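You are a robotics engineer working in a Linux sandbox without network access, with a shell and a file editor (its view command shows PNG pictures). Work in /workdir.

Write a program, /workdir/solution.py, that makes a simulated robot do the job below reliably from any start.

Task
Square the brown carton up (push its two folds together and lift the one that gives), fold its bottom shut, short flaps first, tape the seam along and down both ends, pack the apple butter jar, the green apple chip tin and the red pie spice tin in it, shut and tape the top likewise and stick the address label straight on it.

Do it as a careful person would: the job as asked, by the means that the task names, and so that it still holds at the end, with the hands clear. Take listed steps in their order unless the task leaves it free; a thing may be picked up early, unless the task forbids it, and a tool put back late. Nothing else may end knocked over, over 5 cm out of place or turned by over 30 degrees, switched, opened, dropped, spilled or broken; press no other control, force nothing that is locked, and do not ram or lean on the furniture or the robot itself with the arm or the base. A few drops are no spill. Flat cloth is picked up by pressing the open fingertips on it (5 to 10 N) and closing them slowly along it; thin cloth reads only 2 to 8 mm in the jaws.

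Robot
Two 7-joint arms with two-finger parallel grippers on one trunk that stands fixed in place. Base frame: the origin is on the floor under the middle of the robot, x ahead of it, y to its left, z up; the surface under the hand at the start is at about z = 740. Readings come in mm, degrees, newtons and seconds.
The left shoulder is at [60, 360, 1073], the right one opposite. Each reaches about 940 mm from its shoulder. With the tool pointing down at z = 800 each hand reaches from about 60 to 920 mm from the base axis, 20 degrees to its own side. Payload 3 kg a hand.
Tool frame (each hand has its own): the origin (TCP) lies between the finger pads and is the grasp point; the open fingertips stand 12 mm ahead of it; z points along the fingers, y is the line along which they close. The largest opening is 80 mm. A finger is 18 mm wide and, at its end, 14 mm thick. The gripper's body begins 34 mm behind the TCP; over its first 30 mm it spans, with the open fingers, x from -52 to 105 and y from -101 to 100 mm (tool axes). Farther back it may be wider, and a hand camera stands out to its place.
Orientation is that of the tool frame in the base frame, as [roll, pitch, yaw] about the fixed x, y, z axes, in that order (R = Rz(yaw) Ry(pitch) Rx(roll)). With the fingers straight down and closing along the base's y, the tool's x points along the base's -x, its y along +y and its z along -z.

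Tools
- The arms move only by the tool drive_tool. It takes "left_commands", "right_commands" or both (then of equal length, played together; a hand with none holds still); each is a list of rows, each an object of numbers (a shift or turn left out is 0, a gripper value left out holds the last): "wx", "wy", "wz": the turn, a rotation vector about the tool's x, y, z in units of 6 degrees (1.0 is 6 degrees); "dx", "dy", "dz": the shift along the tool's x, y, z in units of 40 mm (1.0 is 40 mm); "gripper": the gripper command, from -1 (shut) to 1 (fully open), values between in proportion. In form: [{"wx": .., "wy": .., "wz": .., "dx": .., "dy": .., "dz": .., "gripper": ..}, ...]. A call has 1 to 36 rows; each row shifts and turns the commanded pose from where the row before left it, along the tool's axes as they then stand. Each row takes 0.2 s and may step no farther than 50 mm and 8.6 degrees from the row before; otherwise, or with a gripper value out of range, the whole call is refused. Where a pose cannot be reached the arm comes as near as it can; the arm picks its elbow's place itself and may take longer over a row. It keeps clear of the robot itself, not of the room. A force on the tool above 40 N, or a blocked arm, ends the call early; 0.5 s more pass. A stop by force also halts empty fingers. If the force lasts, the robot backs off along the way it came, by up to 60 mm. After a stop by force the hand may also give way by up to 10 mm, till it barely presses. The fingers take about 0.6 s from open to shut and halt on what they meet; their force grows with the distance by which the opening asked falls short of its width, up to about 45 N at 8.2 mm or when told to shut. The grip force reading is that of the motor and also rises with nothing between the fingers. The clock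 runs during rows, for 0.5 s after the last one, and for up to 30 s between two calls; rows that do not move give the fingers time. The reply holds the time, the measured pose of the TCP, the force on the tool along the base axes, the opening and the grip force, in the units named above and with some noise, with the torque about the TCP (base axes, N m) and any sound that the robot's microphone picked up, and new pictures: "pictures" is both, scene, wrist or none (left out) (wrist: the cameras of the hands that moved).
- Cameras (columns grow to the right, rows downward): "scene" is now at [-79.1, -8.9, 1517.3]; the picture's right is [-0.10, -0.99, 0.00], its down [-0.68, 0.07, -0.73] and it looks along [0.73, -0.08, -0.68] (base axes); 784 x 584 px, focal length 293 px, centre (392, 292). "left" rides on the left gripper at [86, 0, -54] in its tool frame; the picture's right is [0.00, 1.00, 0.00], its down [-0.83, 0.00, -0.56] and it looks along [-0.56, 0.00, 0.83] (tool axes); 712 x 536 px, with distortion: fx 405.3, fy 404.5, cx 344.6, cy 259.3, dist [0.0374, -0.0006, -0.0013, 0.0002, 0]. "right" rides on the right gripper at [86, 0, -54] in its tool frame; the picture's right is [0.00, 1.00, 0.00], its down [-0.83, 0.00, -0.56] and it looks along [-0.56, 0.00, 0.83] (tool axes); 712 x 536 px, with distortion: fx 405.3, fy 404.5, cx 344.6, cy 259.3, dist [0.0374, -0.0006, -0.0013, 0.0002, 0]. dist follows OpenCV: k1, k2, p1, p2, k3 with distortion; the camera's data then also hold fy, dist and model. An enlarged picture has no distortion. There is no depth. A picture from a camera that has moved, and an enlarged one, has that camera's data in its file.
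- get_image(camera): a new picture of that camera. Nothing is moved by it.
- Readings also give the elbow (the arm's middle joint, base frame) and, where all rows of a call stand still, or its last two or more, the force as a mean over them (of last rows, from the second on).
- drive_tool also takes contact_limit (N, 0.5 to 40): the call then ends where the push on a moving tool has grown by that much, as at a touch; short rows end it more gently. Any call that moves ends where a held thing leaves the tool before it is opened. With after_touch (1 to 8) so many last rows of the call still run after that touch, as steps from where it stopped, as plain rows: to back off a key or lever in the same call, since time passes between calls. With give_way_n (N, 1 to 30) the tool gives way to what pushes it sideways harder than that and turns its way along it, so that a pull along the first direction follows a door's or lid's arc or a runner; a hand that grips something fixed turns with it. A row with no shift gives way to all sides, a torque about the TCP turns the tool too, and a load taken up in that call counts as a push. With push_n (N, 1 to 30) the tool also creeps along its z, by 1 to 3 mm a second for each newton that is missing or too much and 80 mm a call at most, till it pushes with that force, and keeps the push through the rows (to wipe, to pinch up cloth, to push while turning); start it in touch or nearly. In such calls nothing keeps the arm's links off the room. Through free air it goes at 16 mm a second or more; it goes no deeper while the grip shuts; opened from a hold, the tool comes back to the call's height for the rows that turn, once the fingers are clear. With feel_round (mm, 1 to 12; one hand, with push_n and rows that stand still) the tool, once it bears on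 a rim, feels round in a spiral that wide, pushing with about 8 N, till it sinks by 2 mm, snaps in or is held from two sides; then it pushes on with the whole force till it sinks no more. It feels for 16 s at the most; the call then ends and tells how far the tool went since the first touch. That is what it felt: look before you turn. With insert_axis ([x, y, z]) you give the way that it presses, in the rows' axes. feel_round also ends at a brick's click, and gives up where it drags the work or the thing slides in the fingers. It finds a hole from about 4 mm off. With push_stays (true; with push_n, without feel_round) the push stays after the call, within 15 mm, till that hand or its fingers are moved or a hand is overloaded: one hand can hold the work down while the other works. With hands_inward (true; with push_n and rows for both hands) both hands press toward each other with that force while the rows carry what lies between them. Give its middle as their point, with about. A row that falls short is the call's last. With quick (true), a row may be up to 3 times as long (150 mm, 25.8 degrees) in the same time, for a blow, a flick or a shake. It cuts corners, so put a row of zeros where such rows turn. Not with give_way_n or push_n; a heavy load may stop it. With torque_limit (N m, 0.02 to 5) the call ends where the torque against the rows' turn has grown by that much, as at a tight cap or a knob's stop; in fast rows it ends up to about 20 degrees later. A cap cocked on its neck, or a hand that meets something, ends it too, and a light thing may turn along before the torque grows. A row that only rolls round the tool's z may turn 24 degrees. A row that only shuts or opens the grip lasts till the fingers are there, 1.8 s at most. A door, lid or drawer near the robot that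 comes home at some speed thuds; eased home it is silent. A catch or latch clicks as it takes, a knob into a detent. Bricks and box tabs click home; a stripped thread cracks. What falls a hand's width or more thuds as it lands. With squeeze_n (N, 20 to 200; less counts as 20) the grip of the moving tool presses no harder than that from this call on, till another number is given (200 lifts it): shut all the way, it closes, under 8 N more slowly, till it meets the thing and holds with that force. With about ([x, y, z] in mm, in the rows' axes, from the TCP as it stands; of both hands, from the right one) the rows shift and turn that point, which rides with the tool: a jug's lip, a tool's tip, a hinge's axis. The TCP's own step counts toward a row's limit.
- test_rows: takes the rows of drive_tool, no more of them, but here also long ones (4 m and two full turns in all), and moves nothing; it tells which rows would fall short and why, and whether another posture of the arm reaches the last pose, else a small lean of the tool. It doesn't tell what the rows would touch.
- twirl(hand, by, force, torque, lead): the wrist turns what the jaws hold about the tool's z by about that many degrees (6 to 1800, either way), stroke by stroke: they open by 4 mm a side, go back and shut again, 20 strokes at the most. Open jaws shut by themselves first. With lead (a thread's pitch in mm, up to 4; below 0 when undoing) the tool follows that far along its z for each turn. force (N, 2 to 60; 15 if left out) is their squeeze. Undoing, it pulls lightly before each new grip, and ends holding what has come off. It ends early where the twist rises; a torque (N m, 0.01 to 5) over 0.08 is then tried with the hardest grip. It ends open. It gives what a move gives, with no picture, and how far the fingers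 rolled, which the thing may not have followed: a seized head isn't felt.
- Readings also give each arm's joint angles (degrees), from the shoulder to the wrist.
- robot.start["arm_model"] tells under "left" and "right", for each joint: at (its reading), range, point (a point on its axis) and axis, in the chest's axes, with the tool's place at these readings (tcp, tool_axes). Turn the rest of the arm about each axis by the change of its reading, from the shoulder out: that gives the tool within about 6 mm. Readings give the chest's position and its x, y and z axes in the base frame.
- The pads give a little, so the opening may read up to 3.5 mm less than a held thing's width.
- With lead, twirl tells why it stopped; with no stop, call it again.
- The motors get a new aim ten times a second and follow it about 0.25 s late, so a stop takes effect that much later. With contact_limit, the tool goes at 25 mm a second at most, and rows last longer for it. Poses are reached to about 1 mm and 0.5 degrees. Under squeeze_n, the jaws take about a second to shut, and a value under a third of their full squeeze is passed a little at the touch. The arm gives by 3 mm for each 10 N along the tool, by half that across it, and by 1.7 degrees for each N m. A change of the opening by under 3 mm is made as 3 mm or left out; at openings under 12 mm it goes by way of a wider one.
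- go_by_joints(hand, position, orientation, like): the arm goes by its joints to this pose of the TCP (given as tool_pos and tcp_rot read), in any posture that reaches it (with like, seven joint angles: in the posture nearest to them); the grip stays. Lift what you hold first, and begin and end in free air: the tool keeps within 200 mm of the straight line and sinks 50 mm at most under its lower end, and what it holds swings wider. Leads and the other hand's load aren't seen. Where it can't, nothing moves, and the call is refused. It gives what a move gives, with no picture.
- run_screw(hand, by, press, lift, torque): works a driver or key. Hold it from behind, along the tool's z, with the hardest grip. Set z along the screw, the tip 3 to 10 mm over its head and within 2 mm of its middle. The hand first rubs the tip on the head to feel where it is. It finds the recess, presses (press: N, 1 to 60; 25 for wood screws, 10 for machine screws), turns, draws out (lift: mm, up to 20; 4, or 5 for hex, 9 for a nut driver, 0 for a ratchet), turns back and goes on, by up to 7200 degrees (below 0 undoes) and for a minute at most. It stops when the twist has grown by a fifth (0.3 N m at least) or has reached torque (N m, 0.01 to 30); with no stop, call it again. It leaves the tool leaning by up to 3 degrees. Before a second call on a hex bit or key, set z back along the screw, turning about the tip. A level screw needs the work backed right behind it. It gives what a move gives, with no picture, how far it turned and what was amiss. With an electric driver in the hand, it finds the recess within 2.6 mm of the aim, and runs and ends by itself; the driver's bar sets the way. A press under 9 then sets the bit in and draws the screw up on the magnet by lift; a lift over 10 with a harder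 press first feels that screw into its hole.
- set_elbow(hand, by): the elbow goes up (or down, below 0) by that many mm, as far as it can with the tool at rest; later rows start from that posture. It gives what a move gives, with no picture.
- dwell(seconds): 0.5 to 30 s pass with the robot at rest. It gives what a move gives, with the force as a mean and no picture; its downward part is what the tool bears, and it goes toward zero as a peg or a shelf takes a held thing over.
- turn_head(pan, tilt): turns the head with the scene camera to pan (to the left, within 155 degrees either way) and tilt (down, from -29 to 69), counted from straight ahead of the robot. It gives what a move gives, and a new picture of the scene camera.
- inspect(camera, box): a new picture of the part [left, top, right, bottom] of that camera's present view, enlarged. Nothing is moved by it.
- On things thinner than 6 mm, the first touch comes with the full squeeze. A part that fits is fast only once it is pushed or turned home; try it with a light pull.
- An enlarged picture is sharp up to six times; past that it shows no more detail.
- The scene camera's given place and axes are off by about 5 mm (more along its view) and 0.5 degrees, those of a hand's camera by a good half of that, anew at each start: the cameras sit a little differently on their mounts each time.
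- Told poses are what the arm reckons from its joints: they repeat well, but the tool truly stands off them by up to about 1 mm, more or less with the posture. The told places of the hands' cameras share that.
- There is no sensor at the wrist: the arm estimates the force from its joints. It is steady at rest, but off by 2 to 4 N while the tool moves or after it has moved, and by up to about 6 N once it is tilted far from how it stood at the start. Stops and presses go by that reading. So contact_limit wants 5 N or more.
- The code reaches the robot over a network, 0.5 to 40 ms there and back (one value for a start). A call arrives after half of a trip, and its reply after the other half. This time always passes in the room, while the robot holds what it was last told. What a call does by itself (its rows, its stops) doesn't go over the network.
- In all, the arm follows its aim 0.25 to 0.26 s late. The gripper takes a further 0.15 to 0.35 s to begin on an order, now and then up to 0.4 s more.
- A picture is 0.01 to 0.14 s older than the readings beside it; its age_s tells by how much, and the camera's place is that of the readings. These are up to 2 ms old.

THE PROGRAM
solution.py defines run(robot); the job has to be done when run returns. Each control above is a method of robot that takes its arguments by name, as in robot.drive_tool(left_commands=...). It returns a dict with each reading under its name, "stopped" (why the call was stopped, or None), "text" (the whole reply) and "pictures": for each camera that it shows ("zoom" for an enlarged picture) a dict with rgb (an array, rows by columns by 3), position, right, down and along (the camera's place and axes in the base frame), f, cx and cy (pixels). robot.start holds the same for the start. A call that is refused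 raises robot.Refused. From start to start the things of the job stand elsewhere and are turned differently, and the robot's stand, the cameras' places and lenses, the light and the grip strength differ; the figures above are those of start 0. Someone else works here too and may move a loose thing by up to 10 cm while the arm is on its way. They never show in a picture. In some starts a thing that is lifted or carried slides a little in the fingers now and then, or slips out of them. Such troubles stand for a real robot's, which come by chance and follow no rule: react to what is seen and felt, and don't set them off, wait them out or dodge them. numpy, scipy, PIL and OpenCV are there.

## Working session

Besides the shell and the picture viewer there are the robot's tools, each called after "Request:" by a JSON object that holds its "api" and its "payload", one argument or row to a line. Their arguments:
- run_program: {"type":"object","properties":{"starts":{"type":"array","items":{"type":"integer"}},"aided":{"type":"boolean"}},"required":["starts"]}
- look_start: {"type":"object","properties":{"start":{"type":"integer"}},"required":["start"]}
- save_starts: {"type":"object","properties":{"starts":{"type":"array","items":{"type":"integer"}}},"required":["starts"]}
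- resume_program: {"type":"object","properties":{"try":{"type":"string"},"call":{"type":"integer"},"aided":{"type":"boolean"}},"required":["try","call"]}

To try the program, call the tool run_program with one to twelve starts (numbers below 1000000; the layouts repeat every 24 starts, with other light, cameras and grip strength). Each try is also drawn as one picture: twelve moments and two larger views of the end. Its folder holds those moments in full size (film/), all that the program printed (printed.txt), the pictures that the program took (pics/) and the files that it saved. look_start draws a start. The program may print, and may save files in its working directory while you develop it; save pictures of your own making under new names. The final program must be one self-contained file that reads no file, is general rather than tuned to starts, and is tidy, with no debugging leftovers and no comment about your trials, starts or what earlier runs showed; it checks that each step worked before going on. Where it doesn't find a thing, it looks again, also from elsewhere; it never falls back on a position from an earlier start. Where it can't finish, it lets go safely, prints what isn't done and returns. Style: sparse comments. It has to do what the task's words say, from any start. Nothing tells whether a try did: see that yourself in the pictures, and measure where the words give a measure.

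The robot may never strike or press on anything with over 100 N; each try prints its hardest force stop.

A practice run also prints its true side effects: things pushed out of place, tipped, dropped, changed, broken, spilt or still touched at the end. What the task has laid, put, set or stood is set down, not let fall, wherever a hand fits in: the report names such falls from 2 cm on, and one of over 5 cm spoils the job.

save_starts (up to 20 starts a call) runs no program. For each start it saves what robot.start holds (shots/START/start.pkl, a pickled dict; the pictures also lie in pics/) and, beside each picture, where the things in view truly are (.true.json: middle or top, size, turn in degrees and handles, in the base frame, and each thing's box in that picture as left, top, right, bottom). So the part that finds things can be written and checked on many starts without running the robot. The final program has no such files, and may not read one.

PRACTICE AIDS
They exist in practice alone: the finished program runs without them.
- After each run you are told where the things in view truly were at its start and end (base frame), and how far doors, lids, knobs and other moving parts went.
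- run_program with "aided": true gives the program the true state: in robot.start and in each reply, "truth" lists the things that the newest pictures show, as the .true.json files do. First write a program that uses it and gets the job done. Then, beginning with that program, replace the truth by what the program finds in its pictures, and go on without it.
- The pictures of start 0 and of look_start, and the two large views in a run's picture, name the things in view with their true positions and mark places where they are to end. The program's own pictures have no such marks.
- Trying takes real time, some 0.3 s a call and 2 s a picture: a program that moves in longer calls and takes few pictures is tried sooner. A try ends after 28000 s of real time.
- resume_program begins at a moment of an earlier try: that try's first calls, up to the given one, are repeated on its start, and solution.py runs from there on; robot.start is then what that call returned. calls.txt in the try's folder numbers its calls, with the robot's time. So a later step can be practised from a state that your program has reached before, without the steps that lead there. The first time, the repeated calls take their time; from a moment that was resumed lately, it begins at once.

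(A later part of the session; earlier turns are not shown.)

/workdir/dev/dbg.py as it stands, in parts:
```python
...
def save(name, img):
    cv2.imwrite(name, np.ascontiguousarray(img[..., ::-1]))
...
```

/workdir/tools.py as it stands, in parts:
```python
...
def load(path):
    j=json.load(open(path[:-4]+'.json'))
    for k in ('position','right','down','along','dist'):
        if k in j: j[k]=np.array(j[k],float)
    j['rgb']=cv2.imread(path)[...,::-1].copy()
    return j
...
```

View /workdir/v/b.png

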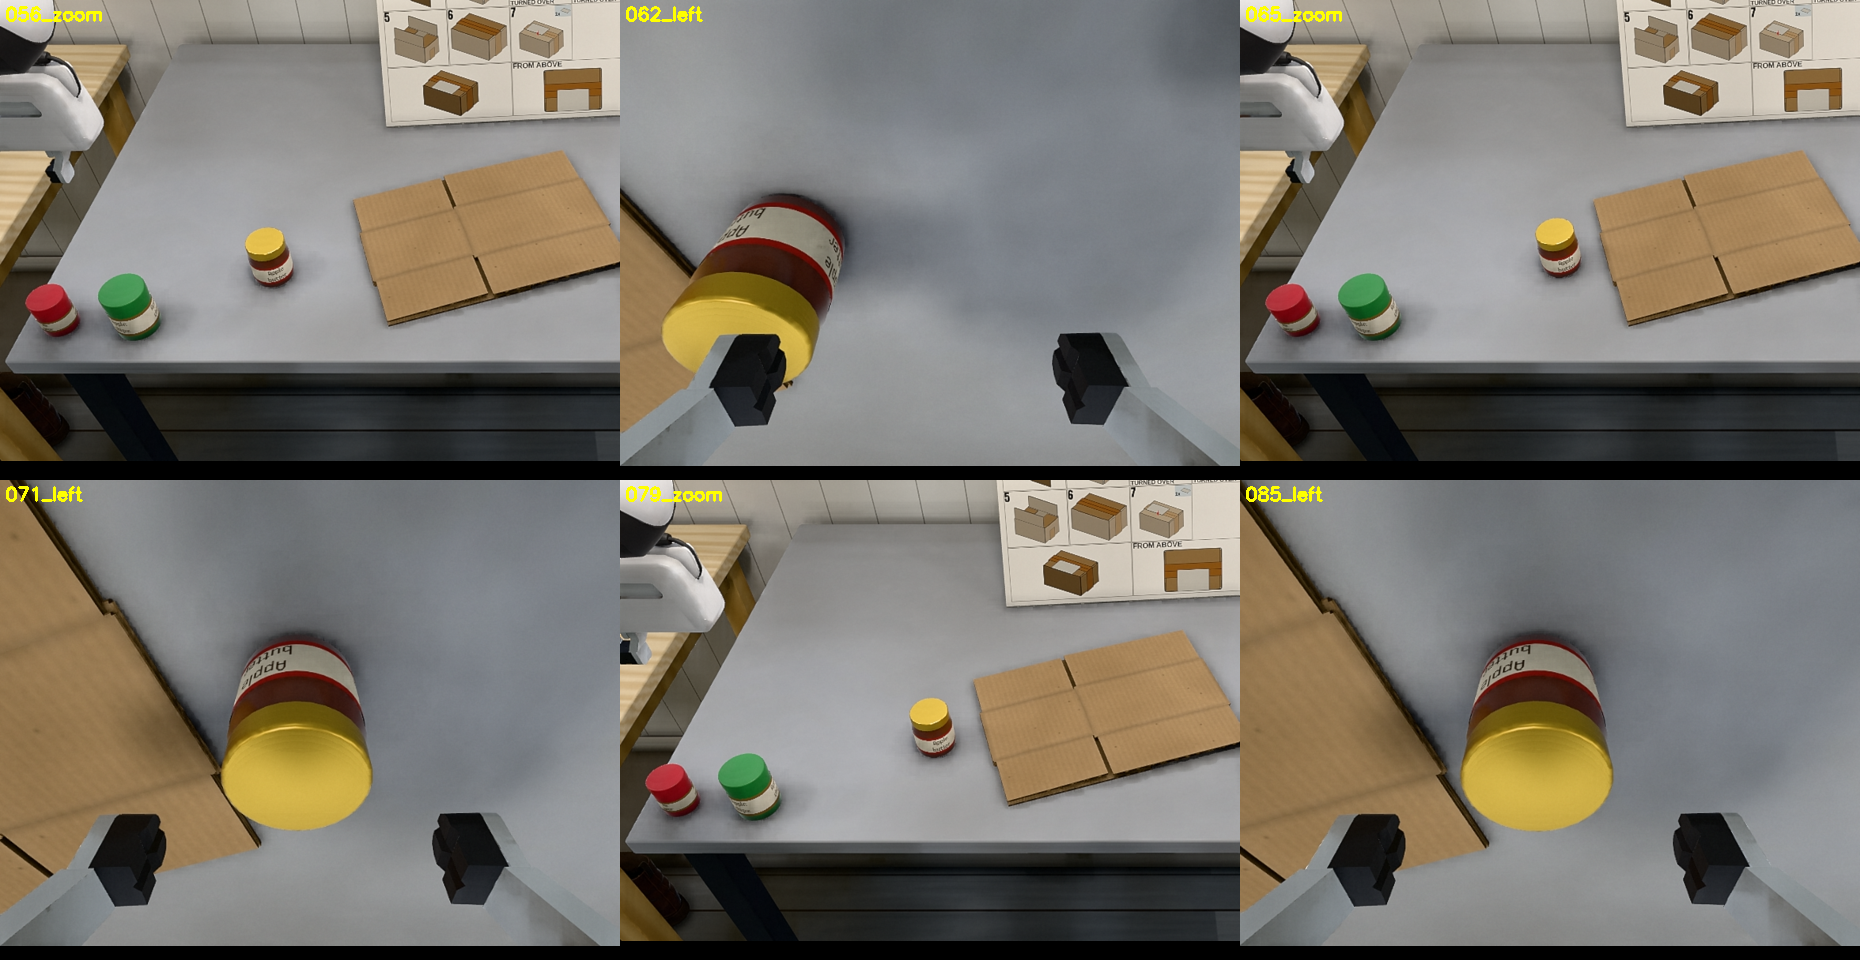

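View /workdir/v/a.png

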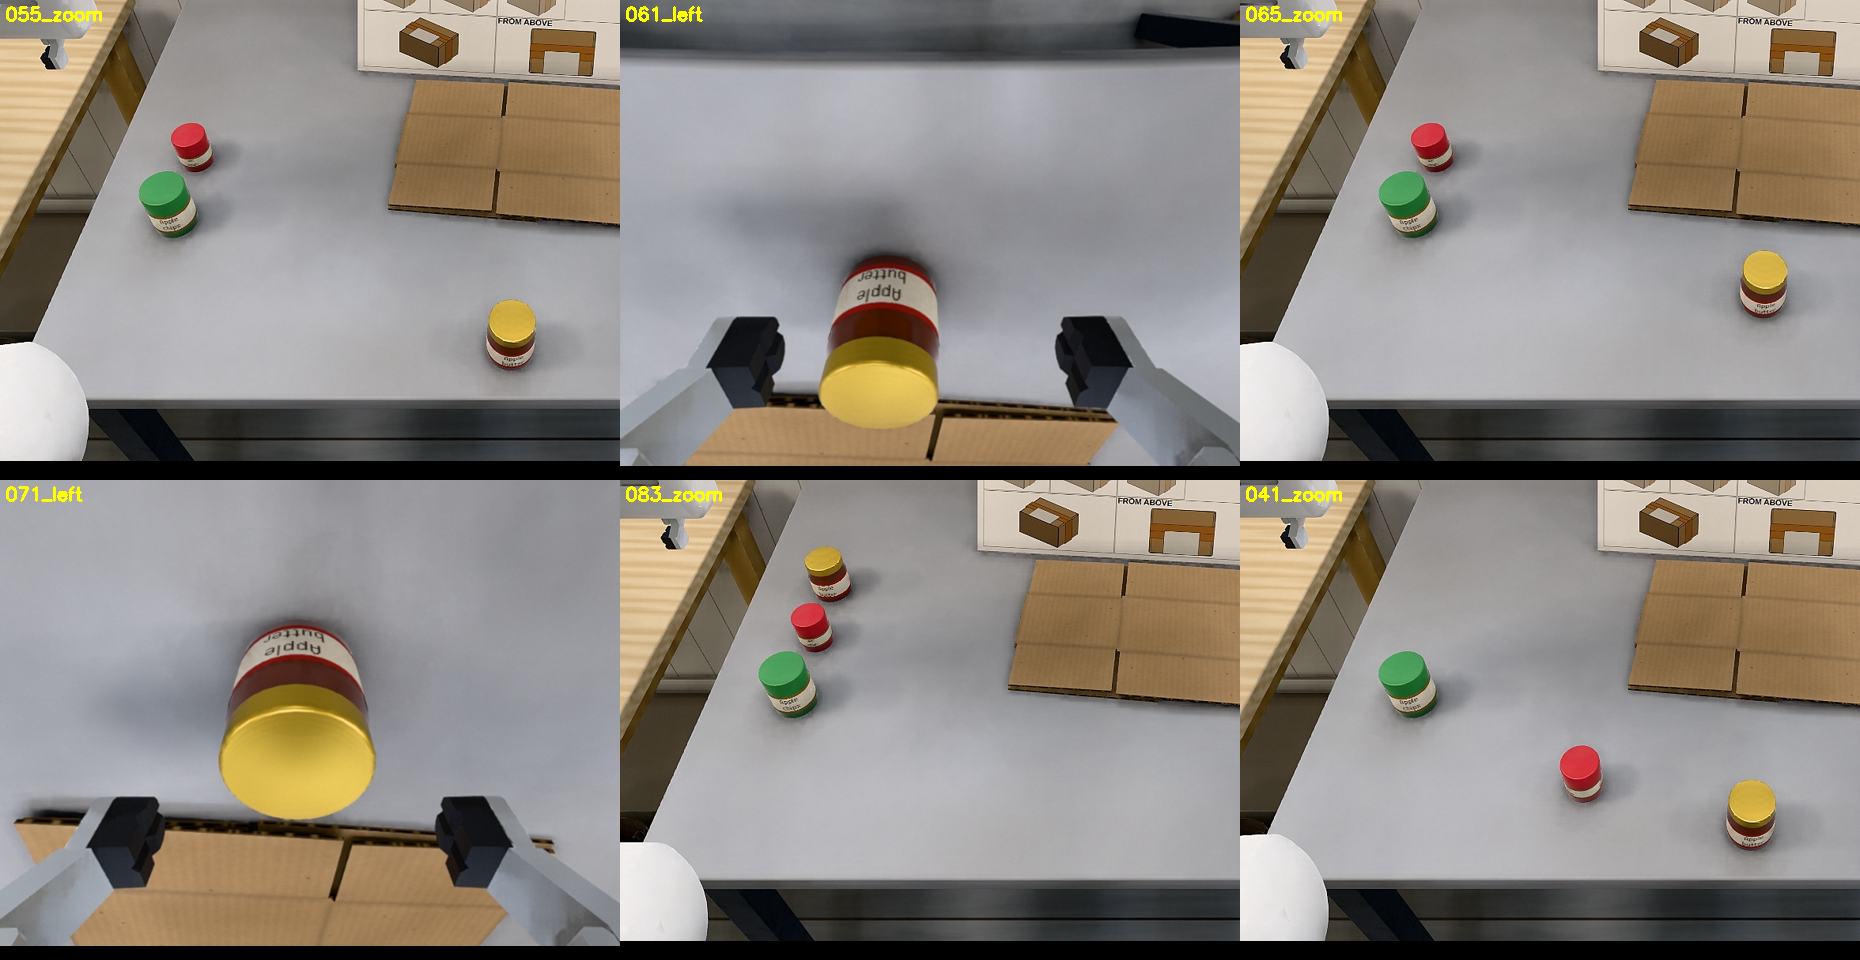

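```bash
cd /workdir; cat > t21.py <<'E'
import sys,os,json,cv2,numpy as np
from PIL import Image
run=sys.argv[1]; starts=sys.argv[2:]
def tile(d,n,w=320,h=240):
    im=Image.open(f'{d}/pics/{n}.png').convert('RGB')
    k=min(w/im.width,h/im.height); im=im.resize((int(im.width*k),int(im.height*k)),Image.LANCZOS)
    c=Image.new('RGB',(w,h)); c.paste(im,(0,0)); a=np.array(c)
    cv2.putText(a,d[-3:]+' '+n,(3,14),0,0.45,(255,255,0),1); return a
rows=[]
for s in starts:
    d=f'runs/{run}_start{s}'
    names=sorted((f[:-4] for f in os.listdir(d+'/pics') if f.endswith('.png')),key=lambda n:int(n.split('_')[0]))
    kind=[n.split('_')[1] for n in names]; num=[int(n.split('_')[0]) for n in names]
    tri=[i+1 for i in range(len(names)-3) if kind[i]=='right' and kind[i+1:i+4]==['zoom','left','left'] and num[i+1]-num[i]>25]
    pos=[json.load(open(f'{d}/pics/{n}.json')) for n in names]
    b,t=tri[0],tri[-1]
    goods=[i for i in range(b,t) if kind[i]=='left' and kind[i-1]=='left' and num[i]-num[i-1]>7]
    last=[i for i in range(t,len(names)) if kind[i]=='left'][-1]
    rows.append(np.hstack([tile(d,names[i]) for i in (b,b+2,goods[-1],t,t+2,last)]))
Image.fromarray(np.vstack(rows)).save('v/a.png')
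E
python3 t21.py 097 166 167 168 169; cp v/a.png v/b.png; python3 t21.py 097 170 171 172 173; cp v/a.png v/c.png; python3 t21.py 097 174 175 176 177
```

```text
(no output)
```

View /workdir/v/b.png

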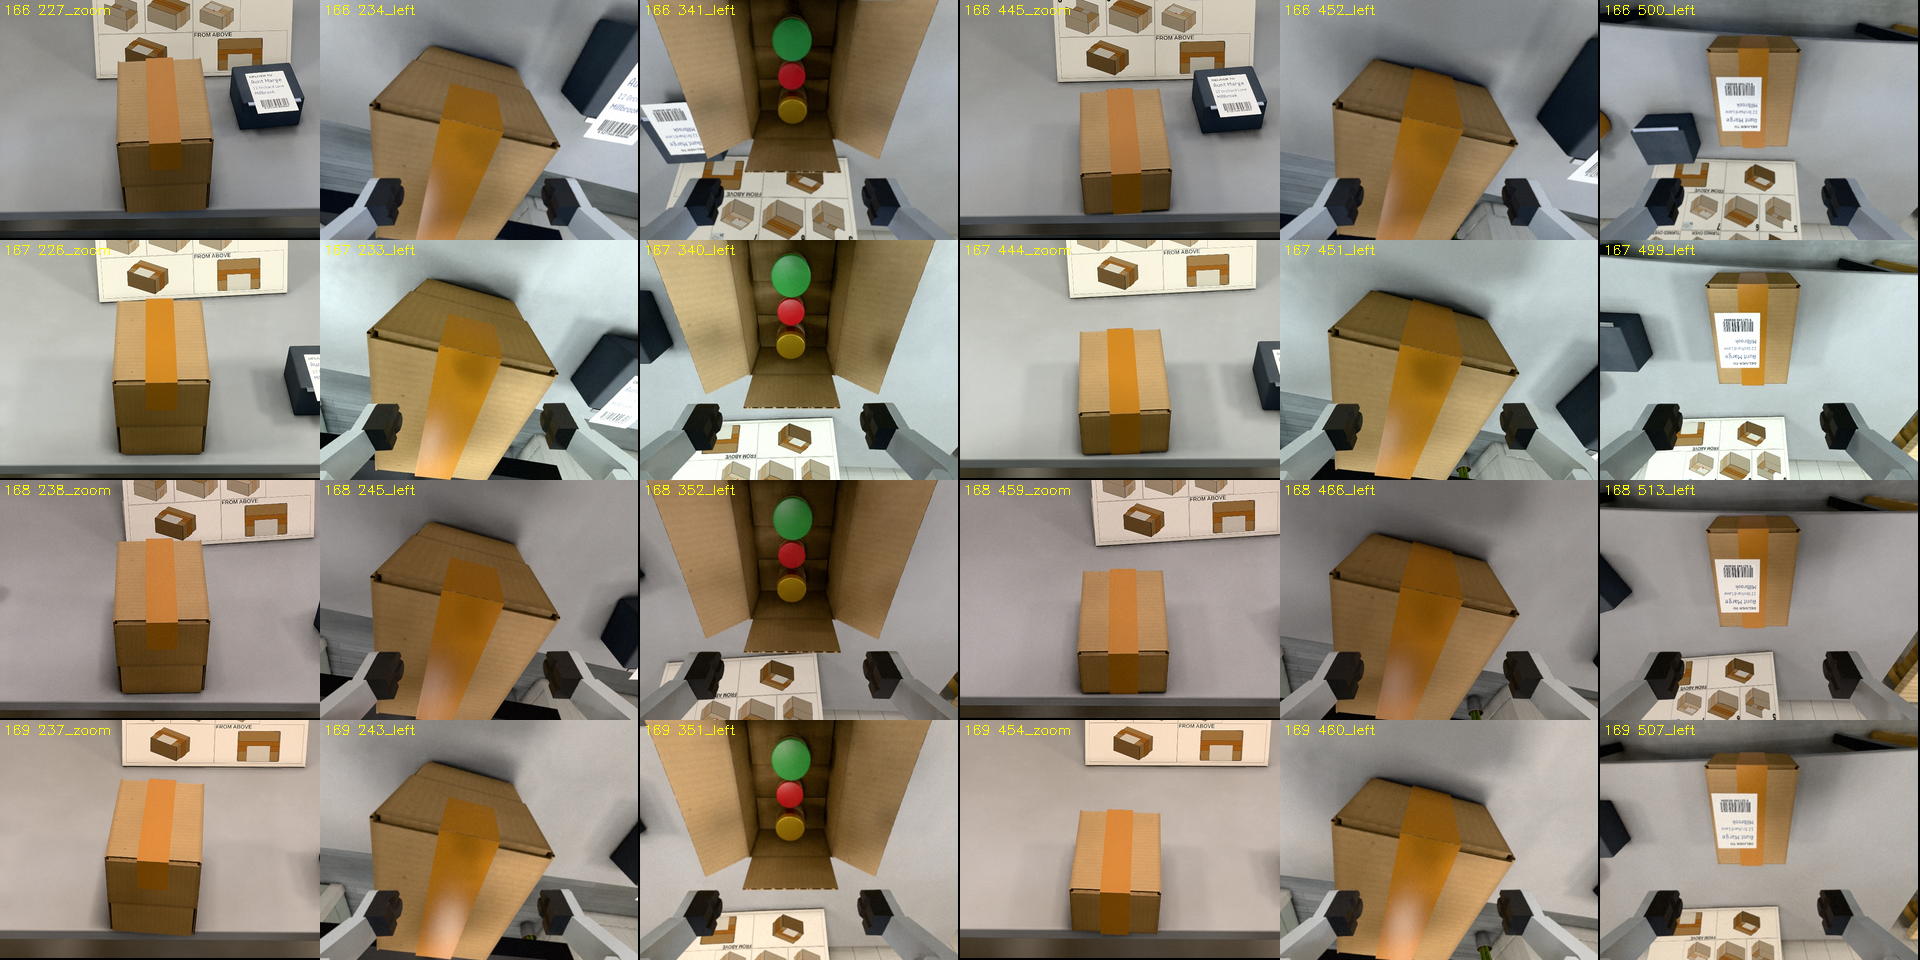

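View /workdir/v/c.png

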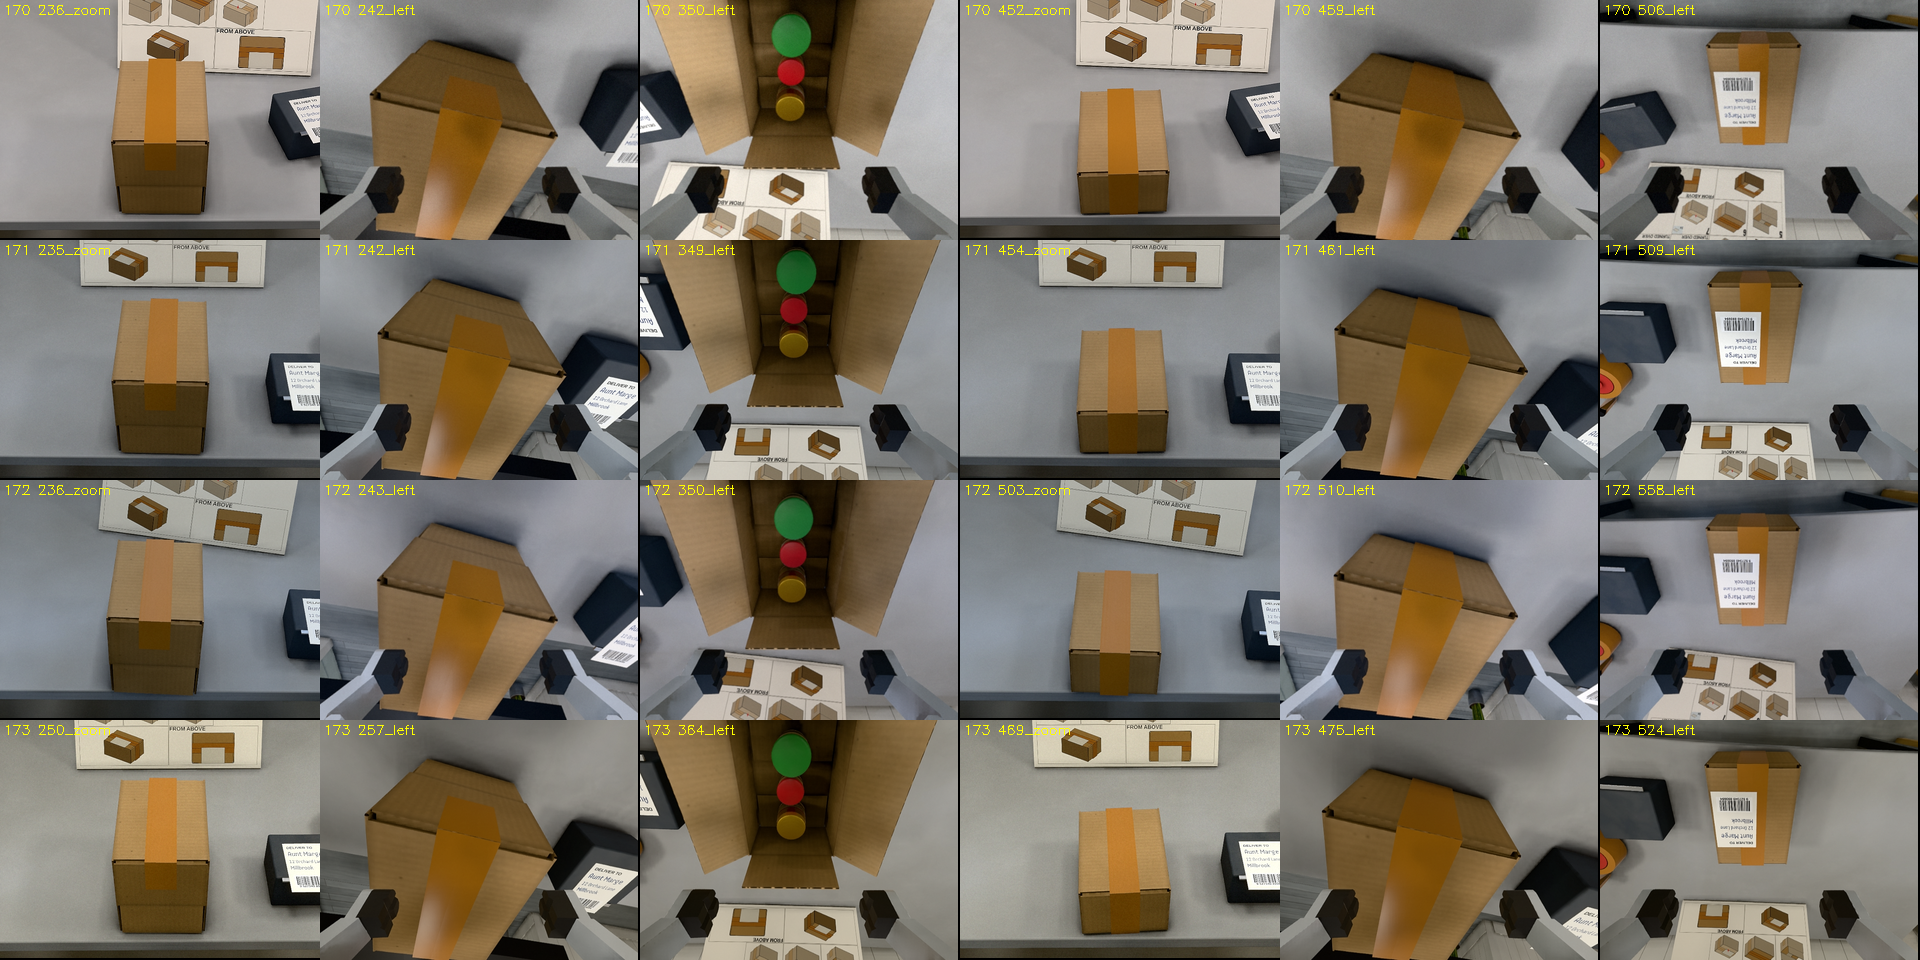

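View /workdir/v/a.png

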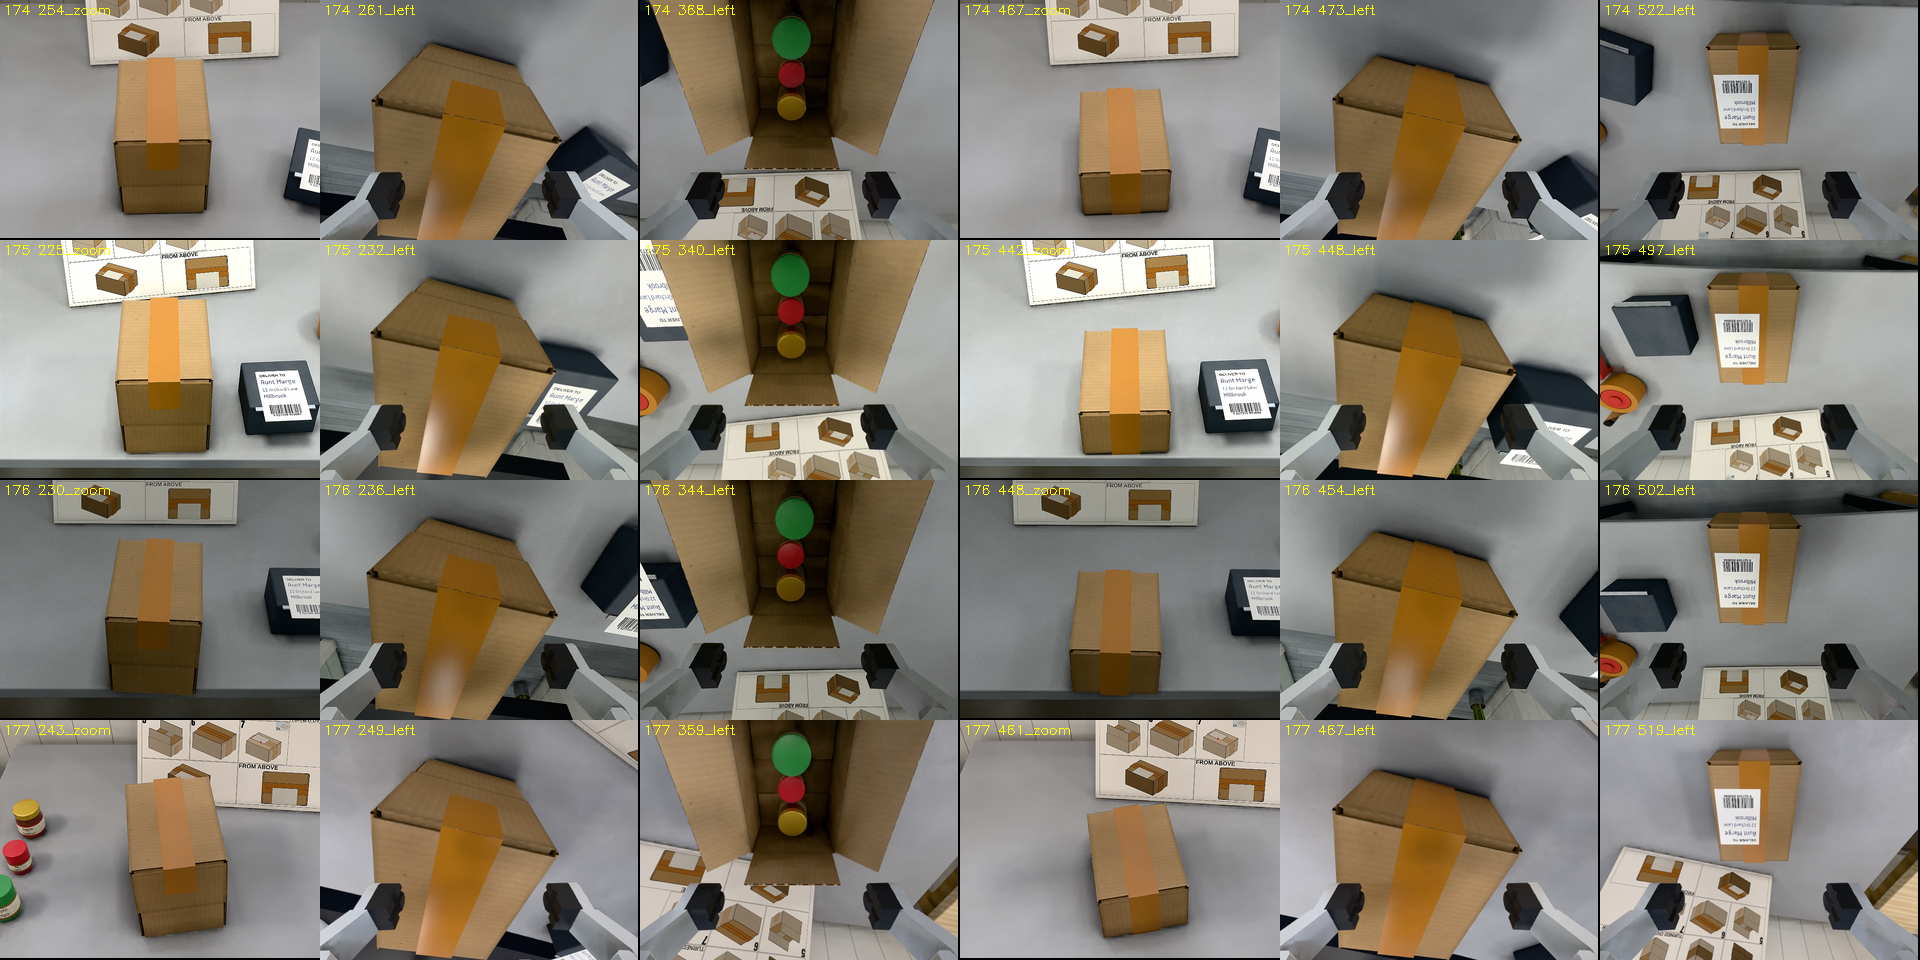

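```bash
cd /workdir; cmp solution.py runs/097_start166/solution.py && echo same
```

```text
same
```

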